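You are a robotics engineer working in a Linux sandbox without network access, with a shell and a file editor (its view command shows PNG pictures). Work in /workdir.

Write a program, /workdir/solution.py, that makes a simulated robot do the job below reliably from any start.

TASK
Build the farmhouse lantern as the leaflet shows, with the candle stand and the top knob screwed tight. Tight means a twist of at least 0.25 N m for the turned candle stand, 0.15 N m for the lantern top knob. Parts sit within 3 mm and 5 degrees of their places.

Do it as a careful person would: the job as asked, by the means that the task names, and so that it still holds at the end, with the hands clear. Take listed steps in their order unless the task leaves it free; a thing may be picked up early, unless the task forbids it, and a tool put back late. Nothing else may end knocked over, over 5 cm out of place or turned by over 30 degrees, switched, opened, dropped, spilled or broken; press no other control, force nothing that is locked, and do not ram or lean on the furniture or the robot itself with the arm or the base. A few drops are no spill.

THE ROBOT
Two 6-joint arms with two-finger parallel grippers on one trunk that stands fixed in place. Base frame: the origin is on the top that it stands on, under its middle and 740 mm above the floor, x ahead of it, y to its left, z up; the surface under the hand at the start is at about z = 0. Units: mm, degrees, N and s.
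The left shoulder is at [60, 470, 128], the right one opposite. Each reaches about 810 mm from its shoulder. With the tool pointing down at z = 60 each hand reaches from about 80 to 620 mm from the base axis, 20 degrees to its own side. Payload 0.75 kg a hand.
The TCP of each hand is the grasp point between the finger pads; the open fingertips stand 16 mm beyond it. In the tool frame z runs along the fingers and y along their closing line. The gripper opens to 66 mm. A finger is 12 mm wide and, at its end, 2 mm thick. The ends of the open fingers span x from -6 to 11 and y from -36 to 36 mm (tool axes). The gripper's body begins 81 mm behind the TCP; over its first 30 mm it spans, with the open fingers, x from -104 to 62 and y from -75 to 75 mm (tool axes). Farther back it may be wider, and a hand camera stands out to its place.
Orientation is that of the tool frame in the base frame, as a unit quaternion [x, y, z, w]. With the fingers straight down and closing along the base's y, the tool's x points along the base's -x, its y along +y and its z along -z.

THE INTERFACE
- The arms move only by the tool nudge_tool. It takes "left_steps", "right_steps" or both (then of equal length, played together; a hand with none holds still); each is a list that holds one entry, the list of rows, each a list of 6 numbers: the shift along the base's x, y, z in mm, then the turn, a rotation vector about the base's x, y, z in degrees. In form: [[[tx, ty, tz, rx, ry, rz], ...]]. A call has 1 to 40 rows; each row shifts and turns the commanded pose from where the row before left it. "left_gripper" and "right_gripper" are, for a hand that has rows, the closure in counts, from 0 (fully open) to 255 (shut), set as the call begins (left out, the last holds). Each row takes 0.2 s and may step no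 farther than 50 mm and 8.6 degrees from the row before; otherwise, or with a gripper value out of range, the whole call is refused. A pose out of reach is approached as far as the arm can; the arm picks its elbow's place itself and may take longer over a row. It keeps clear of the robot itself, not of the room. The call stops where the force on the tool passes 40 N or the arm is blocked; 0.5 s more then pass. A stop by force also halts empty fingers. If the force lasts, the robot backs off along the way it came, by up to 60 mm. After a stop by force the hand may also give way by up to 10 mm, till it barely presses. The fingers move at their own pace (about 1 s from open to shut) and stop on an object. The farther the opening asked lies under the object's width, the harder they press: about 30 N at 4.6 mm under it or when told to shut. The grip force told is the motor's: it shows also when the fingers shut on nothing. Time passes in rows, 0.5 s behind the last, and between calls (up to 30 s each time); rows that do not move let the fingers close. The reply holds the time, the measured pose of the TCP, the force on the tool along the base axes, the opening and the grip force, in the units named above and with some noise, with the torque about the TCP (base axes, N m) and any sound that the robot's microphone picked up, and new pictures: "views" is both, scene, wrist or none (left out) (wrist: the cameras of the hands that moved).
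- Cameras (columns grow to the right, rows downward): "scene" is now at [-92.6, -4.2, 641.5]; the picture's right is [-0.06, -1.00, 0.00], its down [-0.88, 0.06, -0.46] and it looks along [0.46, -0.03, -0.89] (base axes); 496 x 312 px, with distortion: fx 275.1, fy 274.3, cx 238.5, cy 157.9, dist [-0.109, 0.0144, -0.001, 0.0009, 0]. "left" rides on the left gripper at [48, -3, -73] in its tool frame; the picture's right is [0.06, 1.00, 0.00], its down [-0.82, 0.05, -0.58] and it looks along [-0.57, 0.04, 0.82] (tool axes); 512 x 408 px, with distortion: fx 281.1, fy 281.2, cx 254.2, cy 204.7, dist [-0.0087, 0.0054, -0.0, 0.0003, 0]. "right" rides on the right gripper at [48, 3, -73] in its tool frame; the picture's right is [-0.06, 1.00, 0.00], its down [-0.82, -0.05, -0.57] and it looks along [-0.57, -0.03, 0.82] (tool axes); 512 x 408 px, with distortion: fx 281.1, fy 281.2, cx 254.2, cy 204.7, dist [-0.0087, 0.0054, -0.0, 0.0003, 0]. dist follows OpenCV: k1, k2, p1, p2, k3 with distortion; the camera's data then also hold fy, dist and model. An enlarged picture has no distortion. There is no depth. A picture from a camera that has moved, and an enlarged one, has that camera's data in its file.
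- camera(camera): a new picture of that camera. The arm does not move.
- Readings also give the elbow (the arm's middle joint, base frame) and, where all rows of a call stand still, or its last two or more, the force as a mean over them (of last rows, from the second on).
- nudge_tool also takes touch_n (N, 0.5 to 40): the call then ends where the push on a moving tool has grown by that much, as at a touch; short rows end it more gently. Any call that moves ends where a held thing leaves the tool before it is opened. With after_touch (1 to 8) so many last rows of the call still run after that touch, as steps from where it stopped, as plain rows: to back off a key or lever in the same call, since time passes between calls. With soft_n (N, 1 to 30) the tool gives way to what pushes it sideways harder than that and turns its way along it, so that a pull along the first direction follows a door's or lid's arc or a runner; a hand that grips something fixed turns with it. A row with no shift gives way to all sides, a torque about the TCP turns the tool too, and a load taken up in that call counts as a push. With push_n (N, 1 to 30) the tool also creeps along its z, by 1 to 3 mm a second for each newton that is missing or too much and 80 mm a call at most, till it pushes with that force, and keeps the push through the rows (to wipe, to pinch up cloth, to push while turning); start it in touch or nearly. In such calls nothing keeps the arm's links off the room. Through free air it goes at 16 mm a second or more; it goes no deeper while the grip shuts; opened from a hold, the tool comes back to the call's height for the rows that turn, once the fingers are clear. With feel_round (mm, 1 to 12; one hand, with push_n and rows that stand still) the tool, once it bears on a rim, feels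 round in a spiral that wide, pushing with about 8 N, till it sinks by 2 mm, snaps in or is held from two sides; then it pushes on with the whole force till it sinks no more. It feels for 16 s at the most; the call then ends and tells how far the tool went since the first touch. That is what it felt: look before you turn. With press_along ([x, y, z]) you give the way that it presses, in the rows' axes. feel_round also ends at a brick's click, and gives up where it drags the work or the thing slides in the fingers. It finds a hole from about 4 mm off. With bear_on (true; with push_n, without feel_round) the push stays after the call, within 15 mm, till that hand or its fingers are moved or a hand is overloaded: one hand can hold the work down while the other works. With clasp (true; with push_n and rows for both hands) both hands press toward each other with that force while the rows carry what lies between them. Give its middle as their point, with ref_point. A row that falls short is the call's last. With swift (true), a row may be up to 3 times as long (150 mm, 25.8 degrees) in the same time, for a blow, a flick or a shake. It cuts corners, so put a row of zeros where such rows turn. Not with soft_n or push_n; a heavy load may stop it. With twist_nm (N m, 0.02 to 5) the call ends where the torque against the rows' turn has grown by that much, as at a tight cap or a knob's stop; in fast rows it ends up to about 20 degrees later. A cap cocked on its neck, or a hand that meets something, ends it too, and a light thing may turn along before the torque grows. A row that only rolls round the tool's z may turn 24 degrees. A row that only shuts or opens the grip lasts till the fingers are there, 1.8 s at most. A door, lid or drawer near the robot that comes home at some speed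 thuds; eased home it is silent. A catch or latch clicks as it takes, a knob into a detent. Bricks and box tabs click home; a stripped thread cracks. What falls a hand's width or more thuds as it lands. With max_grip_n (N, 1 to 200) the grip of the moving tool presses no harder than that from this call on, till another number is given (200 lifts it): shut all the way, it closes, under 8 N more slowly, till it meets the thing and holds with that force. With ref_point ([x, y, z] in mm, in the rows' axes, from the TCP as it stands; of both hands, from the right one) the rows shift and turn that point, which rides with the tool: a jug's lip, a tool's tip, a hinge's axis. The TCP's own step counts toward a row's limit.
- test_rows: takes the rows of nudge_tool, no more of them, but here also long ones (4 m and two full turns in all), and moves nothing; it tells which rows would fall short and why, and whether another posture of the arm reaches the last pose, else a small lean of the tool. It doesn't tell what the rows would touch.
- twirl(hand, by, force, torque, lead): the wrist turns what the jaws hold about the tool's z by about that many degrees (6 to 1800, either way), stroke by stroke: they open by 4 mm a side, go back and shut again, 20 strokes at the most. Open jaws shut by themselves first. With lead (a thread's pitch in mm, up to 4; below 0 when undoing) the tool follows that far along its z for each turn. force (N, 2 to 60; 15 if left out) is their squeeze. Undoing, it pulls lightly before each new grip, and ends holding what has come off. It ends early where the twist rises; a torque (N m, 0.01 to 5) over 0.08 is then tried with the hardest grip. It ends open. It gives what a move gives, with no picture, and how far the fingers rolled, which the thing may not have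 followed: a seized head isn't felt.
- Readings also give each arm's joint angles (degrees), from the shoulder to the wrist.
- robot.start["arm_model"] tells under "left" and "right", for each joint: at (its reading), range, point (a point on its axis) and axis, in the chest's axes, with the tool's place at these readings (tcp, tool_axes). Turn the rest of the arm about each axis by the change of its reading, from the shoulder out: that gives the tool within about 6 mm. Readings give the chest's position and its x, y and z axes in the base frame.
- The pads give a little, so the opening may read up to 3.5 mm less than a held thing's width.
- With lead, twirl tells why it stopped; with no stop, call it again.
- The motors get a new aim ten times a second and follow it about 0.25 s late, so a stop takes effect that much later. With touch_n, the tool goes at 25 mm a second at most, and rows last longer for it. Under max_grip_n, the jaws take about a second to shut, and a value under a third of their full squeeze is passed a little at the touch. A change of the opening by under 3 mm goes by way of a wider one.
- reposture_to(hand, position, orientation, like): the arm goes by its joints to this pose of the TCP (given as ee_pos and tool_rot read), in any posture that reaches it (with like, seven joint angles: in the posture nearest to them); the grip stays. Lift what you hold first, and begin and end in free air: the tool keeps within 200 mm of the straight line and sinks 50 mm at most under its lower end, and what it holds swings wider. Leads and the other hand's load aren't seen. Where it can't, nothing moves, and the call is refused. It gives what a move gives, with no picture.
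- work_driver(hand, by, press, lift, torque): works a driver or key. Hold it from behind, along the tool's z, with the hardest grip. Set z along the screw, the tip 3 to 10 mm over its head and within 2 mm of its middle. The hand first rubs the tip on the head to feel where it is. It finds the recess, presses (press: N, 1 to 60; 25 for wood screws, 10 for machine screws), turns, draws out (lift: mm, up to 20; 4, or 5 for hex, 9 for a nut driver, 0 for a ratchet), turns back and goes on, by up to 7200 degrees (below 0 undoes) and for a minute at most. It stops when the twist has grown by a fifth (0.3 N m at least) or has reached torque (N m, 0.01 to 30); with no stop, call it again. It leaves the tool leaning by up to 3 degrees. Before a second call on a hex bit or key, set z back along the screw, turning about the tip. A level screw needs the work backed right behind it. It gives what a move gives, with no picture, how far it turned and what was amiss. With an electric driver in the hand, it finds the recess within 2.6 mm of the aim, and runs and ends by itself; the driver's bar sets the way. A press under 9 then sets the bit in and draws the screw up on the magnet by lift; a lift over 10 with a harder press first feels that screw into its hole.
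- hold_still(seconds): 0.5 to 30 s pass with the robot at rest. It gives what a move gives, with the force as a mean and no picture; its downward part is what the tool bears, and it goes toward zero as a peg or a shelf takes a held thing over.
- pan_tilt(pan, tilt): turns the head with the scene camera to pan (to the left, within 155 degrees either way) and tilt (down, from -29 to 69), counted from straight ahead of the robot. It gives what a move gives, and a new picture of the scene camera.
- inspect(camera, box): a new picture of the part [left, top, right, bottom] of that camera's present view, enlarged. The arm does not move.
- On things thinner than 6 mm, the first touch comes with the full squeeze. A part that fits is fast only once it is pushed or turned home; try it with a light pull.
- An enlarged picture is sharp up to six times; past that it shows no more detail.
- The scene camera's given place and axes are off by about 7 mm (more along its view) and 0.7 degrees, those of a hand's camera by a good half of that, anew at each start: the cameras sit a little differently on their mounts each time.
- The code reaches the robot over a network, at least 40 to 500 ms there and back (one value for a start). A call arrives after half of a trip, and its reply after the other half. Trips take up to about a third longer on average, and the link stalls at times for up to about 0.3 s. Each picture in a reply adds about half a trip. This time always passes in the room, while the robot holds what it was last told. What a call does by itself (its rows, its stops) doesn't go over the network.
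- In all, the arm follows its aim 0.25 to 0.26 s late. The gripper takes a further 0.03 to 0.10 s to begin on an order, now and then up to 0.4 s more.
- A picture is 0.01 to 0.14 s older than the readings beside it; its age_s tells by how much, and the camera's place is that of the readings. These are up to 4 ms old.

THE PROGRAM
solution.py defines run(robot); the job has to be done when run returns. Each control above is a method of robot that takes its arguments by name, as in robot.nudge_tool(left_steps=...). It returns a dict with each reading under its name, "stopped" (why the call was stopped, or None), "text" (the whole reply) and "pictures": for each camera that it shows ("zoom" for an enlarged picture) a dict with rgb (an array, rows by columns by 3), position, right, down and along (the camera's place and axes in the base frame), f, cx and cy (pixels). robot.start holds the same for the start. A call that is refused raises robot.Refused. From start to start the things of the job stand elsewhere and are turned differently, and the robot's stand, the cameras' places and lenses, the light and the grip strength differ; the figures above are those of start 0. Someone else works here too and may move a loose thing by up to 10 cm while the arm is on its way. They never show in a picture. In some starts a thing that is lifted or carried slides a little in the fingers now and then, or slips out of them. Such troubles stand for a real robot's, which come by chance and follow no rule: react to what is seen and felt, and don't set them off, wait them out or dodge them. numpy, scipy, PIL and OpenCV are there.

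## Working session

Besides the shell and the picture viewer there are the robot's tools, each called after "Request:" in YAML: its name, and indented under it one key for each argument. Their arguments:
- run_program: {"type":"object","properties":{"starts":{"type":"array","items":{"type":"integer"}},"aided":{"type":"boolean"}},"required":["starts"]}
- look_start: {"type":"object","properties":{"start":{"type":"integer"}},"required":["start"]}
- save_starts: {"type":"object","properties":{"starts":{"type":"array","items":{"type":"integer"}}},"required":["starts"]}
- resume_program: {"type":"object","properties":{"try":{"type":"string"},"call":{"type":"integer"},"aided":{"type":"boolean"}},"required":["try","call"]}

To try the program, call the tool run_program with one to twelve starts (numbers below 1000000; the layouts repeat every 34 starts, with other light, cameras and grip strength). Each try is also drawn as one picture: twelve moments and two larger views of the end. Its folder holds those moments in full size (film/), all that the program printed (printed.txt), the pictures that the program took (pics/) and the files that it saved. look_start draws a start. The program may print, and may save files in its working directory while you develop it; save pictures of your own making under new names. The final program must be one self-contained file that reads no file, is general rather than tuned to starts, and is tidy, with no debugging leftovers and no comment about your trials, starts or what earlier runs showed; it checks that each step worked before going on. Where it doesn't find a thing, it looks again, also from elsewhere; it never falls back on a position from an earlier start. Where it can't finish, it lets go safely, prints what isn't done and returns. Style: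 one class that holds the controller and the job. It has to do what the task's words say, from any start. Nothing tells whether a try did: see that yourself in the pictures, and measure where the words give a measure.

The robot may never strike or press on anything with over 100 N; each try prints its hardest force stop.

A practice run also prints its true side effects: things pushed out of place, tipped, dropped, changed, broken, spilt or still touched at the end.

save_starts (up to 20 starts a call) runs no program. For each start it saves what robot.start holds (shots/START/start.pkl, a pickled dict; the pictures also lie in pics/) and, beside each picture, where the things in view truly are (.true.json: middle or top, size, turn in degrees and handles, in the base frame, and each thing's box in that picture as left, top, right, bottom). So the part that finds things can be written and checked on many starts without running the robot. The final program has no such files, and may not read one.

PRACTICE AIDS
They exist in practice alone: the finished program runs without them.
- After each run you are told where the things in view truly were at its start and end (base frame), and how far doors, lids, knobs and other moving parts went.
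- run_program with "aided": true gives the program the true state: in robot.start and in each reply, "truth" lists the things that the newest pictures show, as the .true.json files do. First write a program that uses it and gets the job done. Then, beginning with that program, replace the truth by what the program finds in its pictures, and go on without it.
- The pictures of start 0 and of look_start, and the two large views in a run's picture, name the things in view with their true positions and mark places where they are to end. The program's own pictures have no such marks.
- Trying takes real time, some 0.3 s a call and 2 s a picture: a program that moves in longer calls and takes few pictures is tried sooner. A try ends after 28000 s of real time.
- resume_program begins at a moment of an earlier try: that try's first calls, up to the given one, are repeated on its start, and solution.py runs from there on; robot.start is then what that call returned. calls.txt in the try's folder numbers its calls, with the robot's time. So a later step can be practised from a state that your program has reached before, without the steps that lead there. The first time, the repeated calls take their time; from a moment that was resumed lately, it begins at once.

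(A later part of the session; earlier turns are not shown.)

View /workdir/pics/m.png

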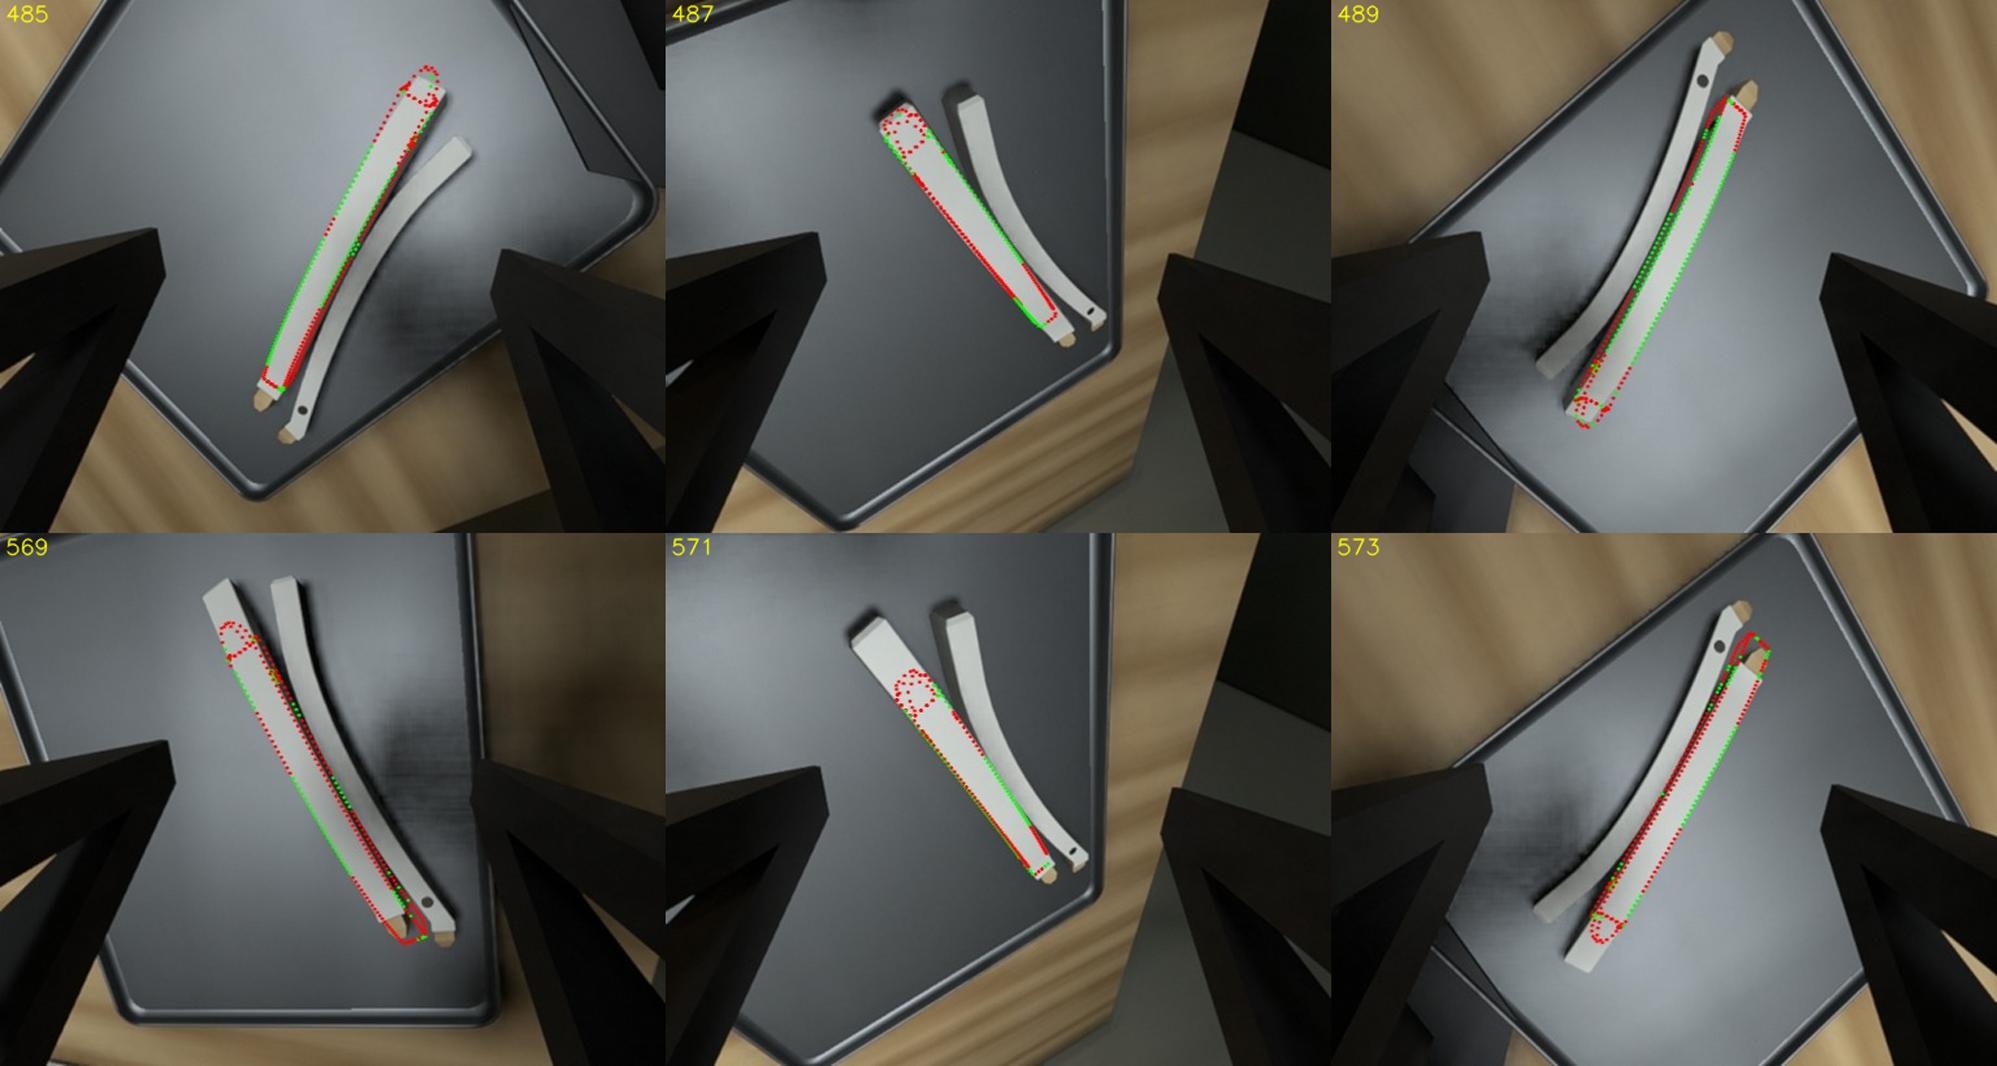

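```bash
cd /workdir; wc -l src/*.py; cat build.py
```

```text
   244 src/a_geom.py
   113 src/b_parts.py
   365 src/c_vis.py
   158 src/d_arm.py
   672 src/e_job.py
   452 src/f_steps.py
   154 src/g_top.py
  2158 total
CONTEXT 10: retreat from aim, travel checks arrival, KEEPERS in review. Plan: batch 028 aided (7,8,10,13-16,38,45), then 17-33 unaided with harness, then final build on 34+
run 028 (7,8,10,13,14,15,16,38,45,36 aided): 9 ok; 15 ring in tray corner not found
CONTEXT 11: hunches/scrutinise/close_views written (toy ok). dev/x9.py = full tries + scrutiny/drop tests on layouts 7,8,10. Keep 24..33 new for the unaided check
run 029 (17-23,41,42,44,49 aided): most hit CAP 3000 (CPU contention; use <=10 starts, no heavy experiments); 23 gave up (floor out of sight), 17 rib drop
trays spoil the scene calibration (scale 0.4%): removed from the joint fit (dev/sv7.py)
import sys,glob
s=''.join(open(f).read() for f in sorted(glob.glob('/workdir/src/*.py')))
if sys.argv[1]!='final':
    s+=open('/workdir/dev/harness.py').read()+'\nRESUME=%r\n'%((sys.argv[2],int(sys.argv[3])) if len(sys.argv)>2 else None,)+open('/workdir/dev/'+sys.argv[1]+'.py').read()
open('/workdir/solution.py','w').write(s); compile(s,'s','exec')
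```

```bash
cd /workdir; cat src/b_parts.py
```

```text
# ---------------------------------------------------------------- the parts and the hand

RING = "ring"
TRAY_BED = 4.0
FLOOR_FEET, FLOOR_TOP, STUD_TOP, MORTISE_RADIUS = 3.0, 29.0, 43.0, 74.0
BLOCK_TOP, ROD_TOP = 19.0, 67.7
RIB_HEIGHTS = [0, 27, 40, 56, 72, 90, 110, 130, 155, 182.6, 187.7]
RIB_MIDDLES = [0, 0, -0.9, -3.7, -7.6, -13.2, -20.8, -29.4, -41.7, -56.4, -56.4]


def rectangle(x, half_x, half_y, z):
    return box([x - half_x, x + half_x], [-half_y, half_y], [z])[[0, 1, 3, 2]]


def bolt(foot, top):
    return Lathe([(0, foot), (3.95, foot, RING), (3.95, top - 12, RING), (3.87, top - 11.7), (3.87, top - 1.5),
                  (2.95, top, RING), (0, top)], pitch=1.5)


def floor_shape():
    corners, lines = prism(95, 8, FLOOR_FEET, FLOOR_TOP)
    for angle in (0, 90, 180, 270):
        lines += loop(rectangle(MORTISE_RADIUS, 6.7, 8.7, FLOOR_TOP - 1.1) @ rot_z(angle).T)
    return Solid([corners - (corners[:, 2:] > FLOOR_FEET) * UP], lines, [bolt(FLOOR_TOP, STUD_TOP)])


def block_shape():
    corners, lines = prism(29, 4, 0, BLOCK_TOP)
    return Solid([corners], lines, [bolt(BLOCK_TOP, ROD_TOP)], pitch=2.0)


def rib_shape():
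    """A rib stands on its foot at the origin and bends toward -x. It has a dark dot on each flank."""
    body = [rectangle(0, 5.1, 6.2, 0), rectangle(0, 6.25, 8, 2.1)]
    body += [rectangle(x, 6.25, 8, z) for x, z in zip(RIB_MIDDLES[1:], RIB_HEIGHTS[1:])]
    tenon = [rectangle(RIB_MIDDLES[-1], half, half, z) for half, z in ((5.4, 187.5), (5.4, 193.9), (2.3, 200))]
    pieces, lines = [], 2 * loop(body[0]) + loop(body[1]) + 2 * loop(body[-1]) + loop(tenon[-1])
    for flank in (8, -8):
        lines += loop(polygon(3.2, 14, 0) @ rot_x(90) + [-49.4, flank, 169.5])
    for sections in (body, tenon):
        for low, high in zip(sections, sections[1:]):
            pieces.append(np.vstack([low, high]))
            lines += list(zip(low, high))
    return Solid(pieces, lines)


def tray_shape():
    """The rim of a tray whose long side runs along x."""
    rims = [box([s * 147, s * 155], [-135, 135], [0, 14]) for s in (1, -1)]
    rims += [box([-155, 155], [s * 127, s * 135], [0, 14]) for s in (1, -1)]
    lines = [([s * 153.6, -115, 14], [s * 153.6, 115, 14]) for s in (1, -1)]
    lines += [([-135, s * 134, 14], [135, s * 134, 14]) for s in (1, -1)]
    return Solid(rims, lines, pitch=6.0)


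def leaflet_shape():
    """It stands on its lower edge, along y, and leans back toward +x."""
    face = np.array([[0, -210, 2], [0, 210, 2], [150, 210, 265], [150, -210, 265]], float)
    return Solid([np.vstack([face, box([0, 193], [-210, 210], [0])])], loop(face), pitch=6.0)


SHAPES = {
    "tray": tray_shape(),
    "leaflet": leaflet_shape(),
    "pole": Solid([np.vstack([polygon(56, 8, 0), polygon(56, 8, 20)]),
                   np.vstack([polygon(36, 8, 0), polygon(30, 8, 560, (-125, 0))])]),
    "plinth": Solid([np.vstack([polygon(112, 8, 0), polygon(112, 8, 25)]),
                     np.vstack([polygon(75, 8, 0), polygon(75, 8, 170)])]),
    "zone": Lathe([(0, 0), (119, 0), (119, 85), (0, 85)]),  # the robot keeps its hand out of this, round the plinth
    "forearm": Solid([box([-25, 320], [-32, 32], [-25, 25])]),
    "floor": floor_shape(),
    "block": block_shape(),
    "rib": rib_shape(),
    "dish": Lathe([(4.5, 0, RING), (43.5, 0), (45.15, 1.45, RING), (46, 16, RING), (43, 16, RING), (42, 3.5),
                   (4.5, 3.5, RING)], clear=True, fewest=48),
    "stand": Lathe([(0, 12), (4.3, 12), (4.3, 0, RING), (26, 0, RING), (26, 4.9), (21.4, 10), (13.6, 14.4), (11.3, 19),
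                    (11.3, 25), (12.7, 30.2), (29, 40, RING), (29, 54, RING), (26.4, 54, RING), (26.4, 46.3, RING),
                    (18.2, 46.3, RING), (18.2, 40, RING), (0, 40)]),
    "votive": Lathe([(0, 0), (15.5, 0), (17, 1.1), (17, 42, RING), (14.5, 42, RING), (14.5, 39.6), (2, 39.6),
                     (3.8, 44.5), (2.4, 52), (0, 57)]),
    "chimney": Lathe([(22.1, 0, RING), (24.5, 0, RING), (24.5, 62, RING), (22.1, 62, RING)], clear=True),
    "roof": Lathe([(4.5, 0), (41.5, 0, RING), (41.5, 3, RING), (12, 3, RING), (12, 18, RING), (4.5, 18, RING)]),
    "ring": Lathe([(20.8 + 6.5 * np.cos(a), 6.9 + 6.6 * np.sin(a)) for a in np.radians(range(-90, 270, 30))], rough=0.7),
    "bead": Lathe([(4.5, 0, RING), (7.5, 0, RING), *((np.sqrt(12.5 ** 2 - z ** 2), 10 + z) for z in range(-8, 9, 2)),
                   (7.5, 20, RING), (4.5, 20, RING)], pitch=1.5),
    "knob": Lathe([(0, 10), (4.2, 10), (4.2, 0, RING), (13.9, 0, RING), (13.9, 4, RING), (11.3, 6), (9.1, 8.5), (9.9, 12),
                   (12.7, 16), (14.45, 18), (15.5, 20), (15.95, 24), (15.85, 28), (14.65, 32), (11, 36), (5.3, 39.4),
                   (0, 40.6)], pitch=1.5),
}


@functools.lru_cache(maxsize=None)
def hand_shape(opening):
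    """The hand in the tool frame: two fingers, their carriages, the rail, the motor, the camera and a bracket."""
    inner = opening / 2
    finger = np.vstack([box([-2, 9], [inner, inner + 2.7], [15.5]), box([-21, 22], [inner + 4, inner + 22], [-30]),
                        box([-31, 30], [inner + 7, inner + 30], [-58])])
    carriage = box([-31, 30], [inner + 7, inner + 30], [-81, -58])
    body = [box([-24, 24], [-64, 64], [-112, -81]), box([-36, 24], [-32, 32], [-215, -112]),
            box([24, 62], [-16, 16], [-102, -68]), box([-112, -24], [-25, 25], [-132, -80])]
    return Solid([piece * [1, side, 1] for piece in (finger, carriage) for side in (1, -1)] + body, margin=1.0)


def finger_edges(opening):
    """The edges of the fingers that their own camera sees."""
    lines = []
    for side in (1, -1):
        tip, heel, outer_tip, back, outer_back = (
            np.array([x, side * (opening / 2 + y), z]) for x, y, z in
            ((-1.1, 0, 15.3), (8.45, 0, 15.3), (8.45, 2.7, 15.3), (-21.35, 5.65, -40.3), (18, 21.2, -30.3)))
        lines += [(tip, back), (tip, heel), (outer_tip, outer_back)]
    return Solid([box([-1, 1], [-1, 1], [-200, -199])], lines, pitch=1.5)
```

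```bash
cd /workdir; cat src/e_job.py
```

```text
# ---------------------------------------------------------------- the job

PAD = np.array([3.5, 0, 10.0])  # the place between the fingertips at which parts are held
TABLE, RIB_AREA = (0, 700, -660, 700), (180, 460, 100, 580)
LOOKOUTS = np.array([[x, y * side, 0.0] for side in (1, -1) for x, y in ((470, 60), (400, 400), (170, 180))])
FIXED = 0.01
ON_TABLE = [30, 30, FIXED, FIXED, FIXED, 10]
SCENE_SPREAD = [7, 7, 15, 0.7, 0.7, 0.7]
HAND_SPREAD = [2, 2, 2, 0.3, 0.3, 0.3]
LOCAL_SPREAD = [1, 1, 1, 0.1, 0.1, 0.1]  # of the scene camera, once it is measured, for a small part of its view
# log red / green, log green / blue and log brightness, less those of the lantern's floor; then how far they may be off
TINTS = {"votive": (-0.19, -0.12, 0.59, 0.09), "block": (-0.04, -0.03, -0.13, 0.12), "roof": (-0.28, -0.29, 0.49, 0.12),
         "ring": (-0.6, 0.34, -0.54, 0.16), "bead": (-0.1, 0.03, 0.38, 0.09), "stand": (-0.24, -0.24, 0.63, 0.1),
         "knob": (-0.24, -0.23, 0.6, 0.09), "rib": (-0.24, -0.24, 0.8, 0.15)}


# For each part: what its place is reckoned from and how high over that it sits; the height and the width at which it is
# held; how high over its seat it enters its guide and passes over everything; how deep it is aimed to feel for its guide.
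Part = collections.namedtuple("Part", "support seat grip width entry clear probe")
PARTS = {"dish": Part("floor", FLOOR_TOP, 11, 3, 14, 14, 12), "stand": Part("floor", FLOOR_TOP + 3.5, 47, 58, 10.5, 13, 8),
         "votive": Part("stand", 40, 31, 34, 14, 14, 12), "chimney": Part("stand", 47.3, 46, 49, 7, 50, 10),
         "rib": Part("floor", FLOOR_TOP - 23, None, 12.4, 23, 23, 12), "block": Part("floor", 193.3, 11, 58, 13, 13, 12),
         "roof": Part("block", 19, 12.5, 24, 49, 49, 10), "ring": Part("block", 22, 10, 55, 15, 46, 10),
         "bead": Part("block", 37, 9.5, 25, 31, 31, 7), "knob": Part("block", 57, 24, 31, 10.7, 11, 6)}
STEPS = ["dish", "stand", "votive", "chimney", "rib", "rib", "rib", "rib", "block", "roof", "ring", "bead", "knob"]
# For each part, the later one that keeps it from coming out again.
KEEPERS = {"dish": "stand", "stand": "votive", "votive": "chimney", "chimney": "block", "rib": "block", "block": "roof",
           "roof": "ring", "ring": "bead", "bead": "knob", "knob": None}
PLAIN = ["rib", "stand", "roof", "block"]  # the parts that show best
SEARCH_ORDER = PLAIN + ["votive", "dish", "chimney", "ring", "knob", "bead"]
# The likeness in the scene camera's view that leaves no doubt of a part.
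SURE = {name: 0.3 if name in PLAIN else 0.17 for name in PARTS}
# For the screwed parts: how high over its seat each rests at first, and the turn that takes it down; the twist that ends
# a stroke, and how hard to press down so that the lantern stays put.
Screw = collections.namedtuple("Screw", "height turn twist weight")
SCREWS = {"stand": Screw(5.5, 1500, 0.3, 11.0), "knob": Screw(7.5, 2150, 0.18, 4.0)}
# The angles from upright at which a part may come to lie after a fall.
FALLS = {"stand": (86,), "votive": (90,), "chimney": (90,), "bead": (90,), "knob": (88,), "block": (90, 117)}
REVERSIBLE = ("chimney", "ring", "bead")
HANDY = np.array([280.0, 90, 0])  # where the arms reach the lantern best
# How far a part may be off in the fingers: across its axis, along their closing line and along its axis.
IN_HAND = [3, 0.4, 3, 2, 5, FIXED]
ASKEW = [15, 15, 15, 12, 12, 12]
STEADY = [0.3, 0.3, 0.3, 2, 0.3, FIXED]
SLIPS = np.array([[0, 0, slide, 0, pivot, 0.0] for slide in range(-25, 26, 5) for pivot in range(-40, 41, 8)])
WOBBLE = {"floor": [1, 1, FIXED, FIXED, FIXED, 0.5], "votive": [0.6, 0.6, 0.5, 0.3, 0.3, FIXED],
          "rib": [0.2, 0.2, 0.3, 1, 1, 1], "block": [2, 2, 0.7, 0.7, 0.7, 1.5], "ring": [1.2, 1.2, 0.5, 0.5, 0.5, FIXED]}
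AWKWARD = 7  # a carry that costs more than this is weighed against one by way of another place
LEEWAY = 4  # how far a part may be left to drop where the fingers would touch first
STANDOFF = 70  # how far back along its fingers a hand waits and looks


@functools.lru_cache(maxsize=None)
def grasps(name):
    """The hand's poses on a part, in its frame: [like grasps, kinds], and what speaks against each kind."""
    if name == "rib":
        heights, tilts, sides = np.array(list(itertools.product((42, 50, 60, 72, 90, 110), range(40, 131, 10), (0, 1)))).T
        slopes = np.degrees(np.arctan(np.interp(heights, np.convolve(RIB_HEIGHTS, [0.5, 0.5], "valid"),
                                                np.diff(RIB_MIDDLES) / np.diff(RIB_HEIGHTS))))
        points = np.c_[np.interp(heights, RIB_HEIGHTS, RIB_MIDDLES), 0 * heights, heights]
        axes = rot_y(slopes) @ tool(90 + 180 * sides, tilts)
        axes = np.concatenate([axes, axes @ rot_z(180)])
        poses = frame(np.tile(points, (2, 1)), axes) @ frame(-PAD)
        return poses[None], np.tile(((heights - 42) / 25) ** 2, 2)
    tilts = np.arange(-30, 81, 10)
    poses = frame(PARTS[name].grip * UP, tool(0, tilts))
    drawbacks = ((tilts - 25) / 35) ** 2
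    if name == "dish":
        poses = np.concatenate([frame([0, 44.5 * side, PARTS[name].grip], tool(0, tilts)) for side in (1, -1)])
        drawbacks = np.tile(drawbacks, 2)
    turns = turned(range(0, 360, 90 if name == "block" else 15))
    return turns[:, None] @ poses @ frame(-PAD), drawbacks


def turned(angles):
    return frame(rotation=rot_z(np.array(angles, float)))


def symmetries(name):
    return turned(range(0, 360, {"rib": 360, "block": 90}.get(name, 10)))


def laid(name, axes):
    """The poses in which a part with these axes touches the ground, with its middle over the origin."""
    shape = SHAPES[name]
    return frame(np.c_[-axes[:, :2] @ shape.middle, -(axes[:, 2] @ shape.corners.T).min(axis=1)], axes)


def rests(name):
    """The poses in which a part is laid out."""
    if name == "rib":
        return laid(name, attitudes(range(-12, 13, 2), [90], [-90]))
    return laid(name, attitudes(np.arange(0, 90, 7.5) if name == "block" else [0], [0]))


def falls(name):
    """The poses in which a part may lie flat after a fall."""
    if name == "rib":
        return laid(name, attitudes(range(0, 360, 4), [90], [-90, 90]))
    return laid(name, attitudes(range(0, 360, 12), FALLS[name])) if name in FALLS else rests(name)


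def tumbles(body):
    """The poses in which a fallen part may lie on other things, about where it seems to be."""
    if body.name == "rib":
        chord = rot_y(-16)
        headings = heading_of(body.pose[:3, :3] @ chord[:, 2]) + np.array([-7, 0, 7, 173, 180, 187])
        axes = attitudes(headings, [80, 90, 100], range(0, 360, 15)) @ chord.T
    else:
        axes = attitudes(range(0, 360, 20), range(12, 120, 17), range(0, 90, 30 if body.name == "block" else 90))
    return frame(body.middle, axes) @ frame(-body.shape.middle)


def resting_height(name):
    return SCREWS[name].height if name in SCREWS else 0.0


def opening_for(name, spare):
    return min(PARTS[name].width + 2 * spare, 66)


def closure(opening):
    return int(np.clip(255 - opening * 255 / 66, 0, 255))


def swung(pose, axis, angles):
    """A pose, or a stack of them, turned by each of the angles about an upright axis through a point."""
    turns = frame(axis) @ turned(angles) @ frame(-axis)
    return turns.reshape((-1,) + (1,) * (pose.ndim - 2) + (4, 4)) @ pose


class Mishap(Exception):
    """A step did not go as planned."""


class LanternBuilder:
    """Holds the robot, all that is known of the things on the table, and the steps of the job."""

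    def __init__(self, robot):
        self.robot = robot
        self.left, self.right = self.arms = [Arm(name, robot.start) for name in ("left", "right")]
        self.scene = self.scene_lens = self.floor = self.site = None
        self.fixtures, self.loose, self.built, self.tight = [], [], [], []
        self.casts = {}  # for each camera, the tint that the lantern's floor has in its pictures
        self.wound = collections.Counter()  # how far each screwed part has been turned
        self.setbacks = []  # poses of a hand at which the present step went wrong
        self.hunches = []  # loose parts that need a closer look
        self.ghosts = []  # parts that were not there when a hand came for them
        self.lost = {}  # where the parts that have gone missing last were
        self.random = np.random.default_rng(0)

    @property
    def bodies(self):
        return self.fixtures + self.loose + self.built

    @property
    def screens(self):
        """All that may stand in the way of a camera."""
        return self.bodies + [link for arm in self.arms for link in (arm.hand, arm.forearm)]

    @property
    def trays(self):
        return [body for body in self.fixtures if body.name == "tray"]

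    @property
    def ribs(self):
        return [body for body in self.built if body.name == "rib"]

    def part(self, name):
        """The part of that name in the lantern, if it is there."""
        return next((body for body in self.built if body.name == name), None)

    def nearest_arms(self, place):
        return sorted(self.arms, key=lambda arm: np.linalg.norm(arm.shoulder - place))

    # ------------------------------------------------------------ moving

    def call(self, control, **arguments):
        try:
            reply = getattr(self.robot, control)(**arguments)
        except self.robot.Refused as refusal:
            raise Mishap(f"{control} was refused: {refusal}") from refusal
        if "left_ee_pos" in reply:
            for arm in self.arms:
                arm.read(reply)
                if arm.load and (arm.opening < PARTS[arm.load.name].width / 2 or "left the tool" in (reply["stopped"] or "")):
                    body, arm.load, arm.aim = arm.load, None, arm.joints
                    self.lose(body)
                    raise Mishap(f"the {body.name} slipped out of the fingers")
        return reply

    def drive(self, paths, opening=None, pressing=False, **options):
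        """Plays a path of postures for each arm, and learns from where it ends, unless it is pressing on something."""
        rows = {arm: arm.rows(path) for arm, path in paths.items()}
        count = max(map(len, rows.values()))
        rows = np.array([np.vstack([own, np.zeros((count - len(own), 6))]) for own in rows.values()])
        shares = np.maximum(np.linalg.norm(rows[..., :3], axis=2) / 49, np.linalg.norm(rows[..., 3:], axis=2) / 8.5)
        shares = shares.max(axis=0).astype(int) + 1
        rows = np.repeat(rows / shares[:, None], shares, axis=1)
        if opening is not None:
            options.update({f"{arm.name}_gripper": closure(opening) for arm in paths})
        for first in range(0, rows.shape[1], 40):
            steps = {f"{arm.name}_steps": [own[first:first + 40].tolist()] for arm, own in zip(paths, rows)}
            stopped = self.call("nudge_tool", **steps, **options)["stopped"]
            if stopped:
                break
        for arm, path in paths.items():
            trust = 1 if stopped else 0 if pressing else 1 if np.abs(path[-1] - arm.aim).max() > 4 else 0.55
            arm.aim = path[-1] + trust * (arm.joints - path[-1])
        return stopped

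    def glide(self, arm, pose, speed=0.6, **options):
        """Moves the hand straight to a pose."""
        corners = arm.line(arm.pose_at(arm.aim), pose)
        if not np.isfinite(corners).all() or np.abs(np.diff(corners, axis=0)).max() > 45:
            raise Mishap(f"the {arm.name} hand cannot go straight there")
        return self.drive({arm: arm.paced(corners, speed)}, **options)

    def retreat(self, arm, shift):
        """Shifts the hand that far, or as much of the way as the arm can follow with its elbow still bent."""
        start = arm.pose_at(arm.aim)
        for share in (1, 0.7, 0.4, 0.2):
            way = arm.line(start, shifted(start, share * shift))
            if arm.strain(way).max() <= arm.strain(arm.aim) + 8 and way[:, 2].min() > min(34, arm.aim[2] - 1):
                break
        self.glide(arm, shifted(start, share * shift))

    def settle(self, arm, pose, within, point=PAD):
        """Brings the hand to a pose in free air, and corrects till a point that rides on it is within (mm)."""
        for _ in range(4):
            if self.glide(arm, pose):
                raise Mishap(f"the {arm.name} hand met something")
            miss = np.linalg.norm((apply(arm.hand.pose, point) - apply(pose, point)) * [1, 1, 0.5])
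            if miss < within:
                return
        if miss > within + 4:
            raise Mishap(f"the {arm.name} hand does not get there")

    def grip(self, arm, opening):
        """Sets the fingers and waits till they are there. As they open, the arm ceases to press."""
        rows = np.zeros((int(abs(arm.opening - opening) / 14) + 3, 6))
        if opening:
            rows[:2] = step_between(*arm.links(np.array([arm.aim, arm.joints]))[2]) / 2
            arm.aim = arm.joints
        self.call("nudge_tool", **{f"{arm.name}_steps": [rows.tolist()], f"{arm.name}_gripper": closure(opening)})

    def all_gaps(self, arm, joints, opening, carrying=False, close=(), without=(), ground=TRAY_BED):
        """For each posture, the gaps between the arm and each body, and last that to the ground.

        Gaps to the close bodies, whose places are known well, count sixfold, and so does then that to the ground."""
        points, spare = arm.body_points(joints, opening, carrying)
        bodies = [body for body in self.bodies + [arm.zone] if body is not arm.load and body not in without]
        gaps = np.full((len(joints), len(bodies) + 1), float(SIGHT))
        gaps[:, -1] = np.minimum((points[..., 2] - ground - spare).min(axis=1) * (6 if close else 1), SIGHT)
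        low, high = points.min(axis=1), points.max(axis=1)
        for body, column in zip(bodies, gaps.T):
            corners = apply(body.pose, body.shape.corners)
            start, end = corners.min(axis=0) - 2 * SIGHT, corners.max(axis=0) + 2 * SIGHT
            near = np.flatnonzero(((high > start) & (low < end)).all(axis=1) & (gaps[:, -1] > -SIGHT))
            posture, point = np.nonzero(((points[near] > start) & (points[near] < end)).all(axis=2))
            if len(point):
                distances = body.shape.distance(apply(inverse(body.pose), points[near[posture], point]))
                np.minimum.at(column, near[posture], (distances - spare[point]) * (6 if body in close else 1))
        return gaps

    def gaps(self, arm, joints, opening, carrying=False, **room):
        """The narrowest gap between the arm and anything else at each posture."""
        return self.all_gaps(arm, joints, opening, carrying, **room).min(axis=1)

    def costs(self, arm, stages, opening, **room):
        """How good each of a stack of manoeuvres is; stages holds a stack of poses for each of their stages."""
        joints = arm.joints_for(np.array(stages))
        costs = arm.strain(joints).max(axis=0)
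        costs[np.abs(np.diff(joints, axis=0)).max(axis=(0, -1), initial=0) > 70] = np.inf
< truncated lines 276-407 >
...ing, rough=None, widths=(2.5, 1.2, 0.6)):
        """The likeness and the likeliest place of a thing that lies in the area, in one of the poses."""
        best = (0.0, None)
        for pose in spot(rough or view, SHAPES[name], poses, area, spacing, 20 if name in ("knob", "bead") else 6):
            body = Node(name, pose, SHAPES[name])
            body.pivot, sight = body.shape.middle, view.camera.place - body.middle
            if not rough:
                body.pose = shifted(pose, sight * self.ground(body.middle) / sight[2])
            likeness = self.likeness(fit([(view, body)], {body: ON_TABLE}, widths=widths)[0])
            likeness /= 1 + sum(ghost.name == name and np.linalg.norm(ghost.middle - body.middle) < min(body.size, 25)
                                for ghost in self.ghosts)
            if likeness > best[0] and (rough or not self.crowded(body)):
                best = (likeness, body)
        return best

    def overview(self):
        """A fine and a rough view of the whole table from above."""
        tiles = self.tiles()
        return overhead(tiles, self.scene), overhead(tiles, self.scene, 260.0)

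    def survey(self, pan, tilt):
        """Finds everything on the table, and with it the true place of the scene camera."""
        self.drive({arm: arm.paced([arm.aim, arm.home], 1.0) for arm in self.arms}, 66)
        self.loose, self.fixtures = [], [Node("pole", frame(), SHAPES["pole"])]
        self.fixtures += [Node("plinth", arm.zone.pose, SHAPES["plinth"]) for arm in self.arms]
        self.scene_lens = self.call("pan_tilt", pan=pan, tilt=tilt)["pictures"]["scene"]
        self.scene = Node("scene", camera_pose(self.scene_lens))
        view, rough = self.overview()
        pose = spot(rough, SHAPES["floor"], turned(range(0, 90, 5)), (60, 540, -240, 300), 160, 1)[0]
        self.floor = Node("floor", pose, SHAPES["floor"])
        free = {self.scene: SCENE_SPREAD, self.floor: ON_TABLE}
        if fit([(view, self.floor)], free, widths=(5, 2.5, 1.2, 0.6))[0].support < 0.6:
            raise Mishap("the lantern floor was not found")
        self.built, self.site = [self.floor], self.floor.place
        self.casts["scene"] = view.tint(self.floor)
        rough.blank(self.bodies)
        for name, poses, area, spacing, least in (
                ("leaflet", turned(range(-12, 13, 4)), (480, 600, -200, 280), 30, 0.25),
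                ("tray", turned(np.arange(-15, 16, 2.5)), (220, 460, 180, 500), 160, 0.2),
                ("tray", turned(np.arange(-15, 16, 2.5)), (220, 460, -480, -160), 160, 0.2)):
            likeness, body = self.find(name, view, poses, area, spacing, rough, (6, 3, 1.5))
            if likeness > least:
                self.fixtures.append(body)
        for names in (["rib"], SEARCH_ORDER):
            self.find_loose(view, names)
            known = [self.floor] + [body for body in self.loose if body.name in PLAIN and body not in self.hunches]
            free = {self.scene: SCENE_SPREAD, **dict.fromkeys(known, ON_TABLE)}
            fit([(view, body) for body in known], free, widths=(3, 2, 1.2, 0.6, 0.35))
            for tray in self.trays:
                fit([(view, tray)], {tray: ON_TABLE}, widths=(3, 1.5))

    def missing(self, name):
        """How many parts of that name have no known place."""
        return STEPS.count(name) - sum(body.name == name for body in self.bodies)

    def forget(self, body):
        for group in (self.loose, self.built):
            if body in group:
                group.remove(body)

    def lose(self, body):
        self.forget(body)
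        self.lost[body.name] = body.middle

    def doubt(self, body):
        """Gives up a loose part's place, and will be slow to believe in it again."""
        self.lose(body)
        self.ghosts.append(body)

    def search(self, view, name):
        """The likeness and the likeliest place of a loose part. One that was lost may have fallen, most likely nearby."""
        poses = rests(name)
        best = self.find(name, view, poses, RIB_AREA if name == "rib" else TABLE, 70 if len(poses) == 1 else 140)
        if name in self.lost:
            x, y, _ = self.lost[name]
            for area in [(x - 210, x + 210, y - 210, y + 210)] + [TABLE] * (name in FALLS):
                if best[0] < 0.33:
                    likeness, body = self.find(name, view, falls(name), area, 140)
                    best = max(best, (0.85 * likeness, body), key=lambda item: item[0])
        return best

    def sift(self, view, sought=None):
        """The view without the edges of the known things, but for those on which a part may lie."""
        spared = [sought, *self.trays] + [self.floor] * bool(self.lost)
        view.blank([body for body in self.screens if body not in spared])
        return view

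    def find_loose(self, view, names):
        """Searches a view for those of the named parts whose places are not known."""
        self.sift(view)
        for name in names:
            for _ in range(self.missing(name)):
                likeness, body = self.search(view, name)
                if likeness > 0.08:
                    self.loose.append(body)
                    view.blank([body])
                    if likeness < SURE[name] or name in self.lost or view.camera.name != "scene":
                        self.hunches.append(body)

    def resurvey(self):
        """Looks whether the loose parts still are where they were, and searches for those that are not."""
        view = self.overview()[0]
        for body in list(self.loose):
            known = body.pose
            if len(Outline(view, body, self.screens).points) > 0.7 * len(Outline(view, body).points):
                outline = fit([(view, body)], {body: ON_TABLE}, reach=10, widths=(1.2, 0.6))[0]
                if self.likeness(outline) < 0.6 * SURE[body.name] or np.linalg.norm(body.place - known[:3, 3]) > 6:
                    self.lose(body)
                body.pose = known
        self.find_loose(view, SEARCH_ORDER)

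    def close_views(self, place, radius, count):
        """Yields views of what lies round a place, from the nearer of the hands that can look there."""
        for arm in self.nearest_arms(place):
            arm.bias = np.zeros(6)
            postures = self.viewpoints(arm, place, (45, 60, 75), (radius + 110, radius + 150))
            if len(postures):
                break
        for joints in varied(np.roll(postures, -self.random.integers(len(postures) // 3 + 1), axis=0), count):
            self.travel(arm, joints, 66)
            view = self.picture(arm.camera, place[None], 1.2 * radius)
            view.camera = Node(arm.name, arm.camera.pose)
            yield view

    def scrutinise(self, body):
        """Looks at a loose part from close by, finds how it lies, and tells whether it is there at all."""
        views = [self.sift(view, body) for view in self.close_views(body.middle, body.size + 20, 3)]
        if not views:
            return True
        ground = body.middle * [1, 1, 0] + self.ground(body.middle) * UP
        kinds = [(shifted(rests(body.name), ground), ON_TABLE, 1.2)]
        if body.name in self.lost:
            kinds += [(shifted(falls(body.name), ground), ON_TABLE, 1.15), (tumbles(body), ASKEW, 1)]
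        handy = 2 * UP + unit(self.nearest_arms(ground)[0].shoulder - ground)
        cameras, guesses, fits = {view.camera: view.camera.pose for view in views}, [], []
        for poses, spread, favour in kinds:
            poses = poses[poses[:, :3, 2] @ handy > 0] if body.name in REVERSIBLE else poses
            guesses += [(pose, spread, favour) for pose in promising(views, body, poses, self.bodies, 15, 5)]
        for guess, spread, favour in guesses:
            for node, pose in {**cameras, body: guess}.items():
                node.pose = pose
            free = {body: spread, **dict.fromkeys(cameras, LOCAL_SPREAD)}
            outlines = fit([(view, body) for view in views], free, self.bodies, reach=15)
            worth = favour * agreement(outlines) * sum(o.strength * np.sqrt(len(o.points)) for o in outlines)
            fits.append((worth, body.pose, agreement(outlines), np.mean([self.likeness(o) for o in outlines])))
        _, body.pose, share, likeness = max(fits, key=lambda item: item[0])
        return share > 0.6 and likeness > 0.55 * SURE[body.name]

    def confirm(self):
        """Gives up those of the doubtful finds that a closer look does not bear out."""
        while self.hunches:
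            body = self.hunches.pop(0)
            if body in self.loose and not self.scrutinise(body):
                self.forget(body)
                self.ghosts.append(body)

    def scout(self):
        """Makes sure of doubtful finds, and searches with the hands' cameras for the parts that are still missing."""
        self.confirm()
        for place in [*(place * [1, 1, 0] for name, place in self.lost.items() if self.missing(name)), *LOOKOUTS]:
            if any(map(self.missing, PARTS)):
                for view in self.close_views(place, 220, 1):
                    self.find_loose(view, SEARCH_ORDER)
                self.confirm()

    def measure_floor(self, view, reach):
        """Fits the floor, with all that stands on it, and tells how well that matches the view."""
        self.fit([(view, self.floor)], {self.floor: ON_TABLE}, reach=reach, widths=(2.5, 1.2))
        plain = [body for body in self.built if body.name in ("floor", "stand")]
        outlines = self.fit([(view, body) for body in plain], {self.floor: ON_TABLE}, widths=(1.2, 0.6, 0.35))
        return max(agreement(outlines), outlines[0].support * min(1.0, len(outlines[0].points) / 120))

    def look_at_floor(self):
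        """Measures the floor anew with the scene camera and tells how far it has moved.

        Where an arm hides it, it is taken to stand as it did."""
        before = self.floor.pose
        best = self.measure_floor(self.picture_of(self.scene, [self.floor]), 6), self.floor.pose
        if best[0] < 0.55:
            view, (x, y, _) = self.picture_of(self.scene, [self.floor], 110), before[:3, 3]
            poses = frame(rotation=rot_z(np.arange(-45, 45, 3.0)) @ before[:3, :3])
            self.floor.pose = spot(view, self.floor.shape, poses, (x - 120, x + 120, y - 120, y + 120), 60, 1)[0]
            self.fit([(view, self.floor)], {self.floor: ON_TABLE}, widths=(5, 2.5, 1.2))
            quality = self.measure_floor(self.picture_of(self.scene, [self.floor]), 6)
            if quality > best[0] + 0.1:
                best = quality, self.floor.pose
        self.floor.pose = best[1] if best[0] > 0.42 else before
        if best[0] <= 0.42 and not any(arm.away for arm in self.arms):
            raise Mishap("the lantern floor is out of sight")
        return np.linalg.norm(self.floor.place - before[:3, 3])

    # ------------------------------------------------------------ calibrating

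    def calibrate_cameras(self):
        """Finds where each hand's camera sits from the edges of the fingers in its pictures."""
        pairs = {arm: [] for arm in self.arms}
        for opening in (66, 20):
            self.drive({arm: [arm.aim] * 4 for arm in self.arms}, opening)
            for arm in self.arms:
                fingers = Node("fingers", np.eye(4), finger_edges(arm.opening), arm.hand)
                pairs[arm].append((self.picture(arm.camera, apply(arm.hand.pose, fingers.shape.lines[:, 1]), 30), fingers))
        for arm in self.arms:
            fit(pairs[arm], {arm.camera: [3, 3, 3, 0.3, 0.3, 0.3]}, reach=9)

    def viewpoints(self, arm, target, elevations, distances):
        """Free and easy postures in which the hand's camera looks at a point, the most ordinary first."""
        heading, elevation, roll, distance = np.array(list(itertools.product(
            heading_of(target - arm.shoulder) + np.arange(-60, 61, 30), elevations, (-100, -50, 0, 50, 100), distances))).T
        axes = tool(heading, 90 - elevation, roll) @ rot_y(25)
        poses = frame(target - tool(heading, 90 - elevation)[..., 2] * distance[:, None] - axes @ arm.camera.local[:3, 3], axes)
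        joints = arm.joints_for(poses)
        joints = joints[arm.strain(joints) < 2]
        if len(joints):
            joints = joints[self.gaps(arm, joints, 66) >= SIGHT - 1]
        return joints[np.abs(joints - joints.sum(axis=0) / max(len(joints), 1)).sum(axis=1).argsort()]

    def sight_floor(self, arm):
        """The hand's true pose, from a picture of the floor; None where that does not show it well."""
        view, reckoned = self.picture_of(arm.camera, [self.floor], 45), arm.hand.pose
        best = (0.6, None)
        for angle in (0, 4, -4, 8, -8):
            arm.hand.pose = frame(self.floor.place, rot_z(angle)) @ shifted(reckoned, -self.floor.place)
            free = {arm.hand: [10, 10, 10, 3, 3, 3]}
            self.fit([(view, self.floor)], free, reach=45, widths=(8, 5, 3))
            support = self.fit([(view, self.floor)], free, reach=8)[0].support
            if support > best[0]:
                best = (support, arm.hand.pose)
                self.casts[arm.name] = view.tint(self.floor)
            if support > 0.72:
                break
        arm.hand.pose = reckoned
        return best[1]

    def solve_errors(self, sightings):
        """Fits the errors of both arms to pairs of readings and true poses."""
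        def misses(values):
            terms = [((values.reshape(2, -1) - Arm.ERRORS) / Arm.ERROR_SPREAD).ravel(), (values[12:14] - values[27:29]) * 2]
            for arm, errors in zip(self.arms, values.reshape(2, -1)):
                arm.errors = errors.copy()
                for joints, true in sightings[arm]:
                    floor = frame(apply(inverse(true), self.floor.place))
                    terms.append(step_between(true @ floor, arm.pose_at(joints) @ floor) / [0.7, 0.7, 0.7, 0.25, 0.25, 0.25])
            return np.concatenate(terms)

        result = least_squares(misses, np.r_[self.left.errors, self.right.errors], loss="soft_l1", f_scale=2, diff_step=None)
        return misses(result.x)

    def calibrate_arms(self):
        """Learns how the hands' true poses differ from the readings."""
        sightings = {arm: [] for arm in self.arms}
        for arm in self.arms:
            for _ in range(3):
                sightings[arm] = []
                for joints in varied(self.viewpoints(arm, self.floor.place, (35, 50, 65, 80), (240, 310)), 7):
                    self.travel(arm, joints, 66)
                    true = self.sight_floor(arm)
                    if true is not None:
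                        sightings[arm].append((arm.joints, true))
                        self.solve_errors(sightings)
                self.travel(arm, arm.home)
                if self.look_at_floor() < 1.5 and len(sightings[arm]) >= 5:
                    break
            else:
                raise Mishap(f"the {arm.name} arm could not be calibrated")
        return sightings
```

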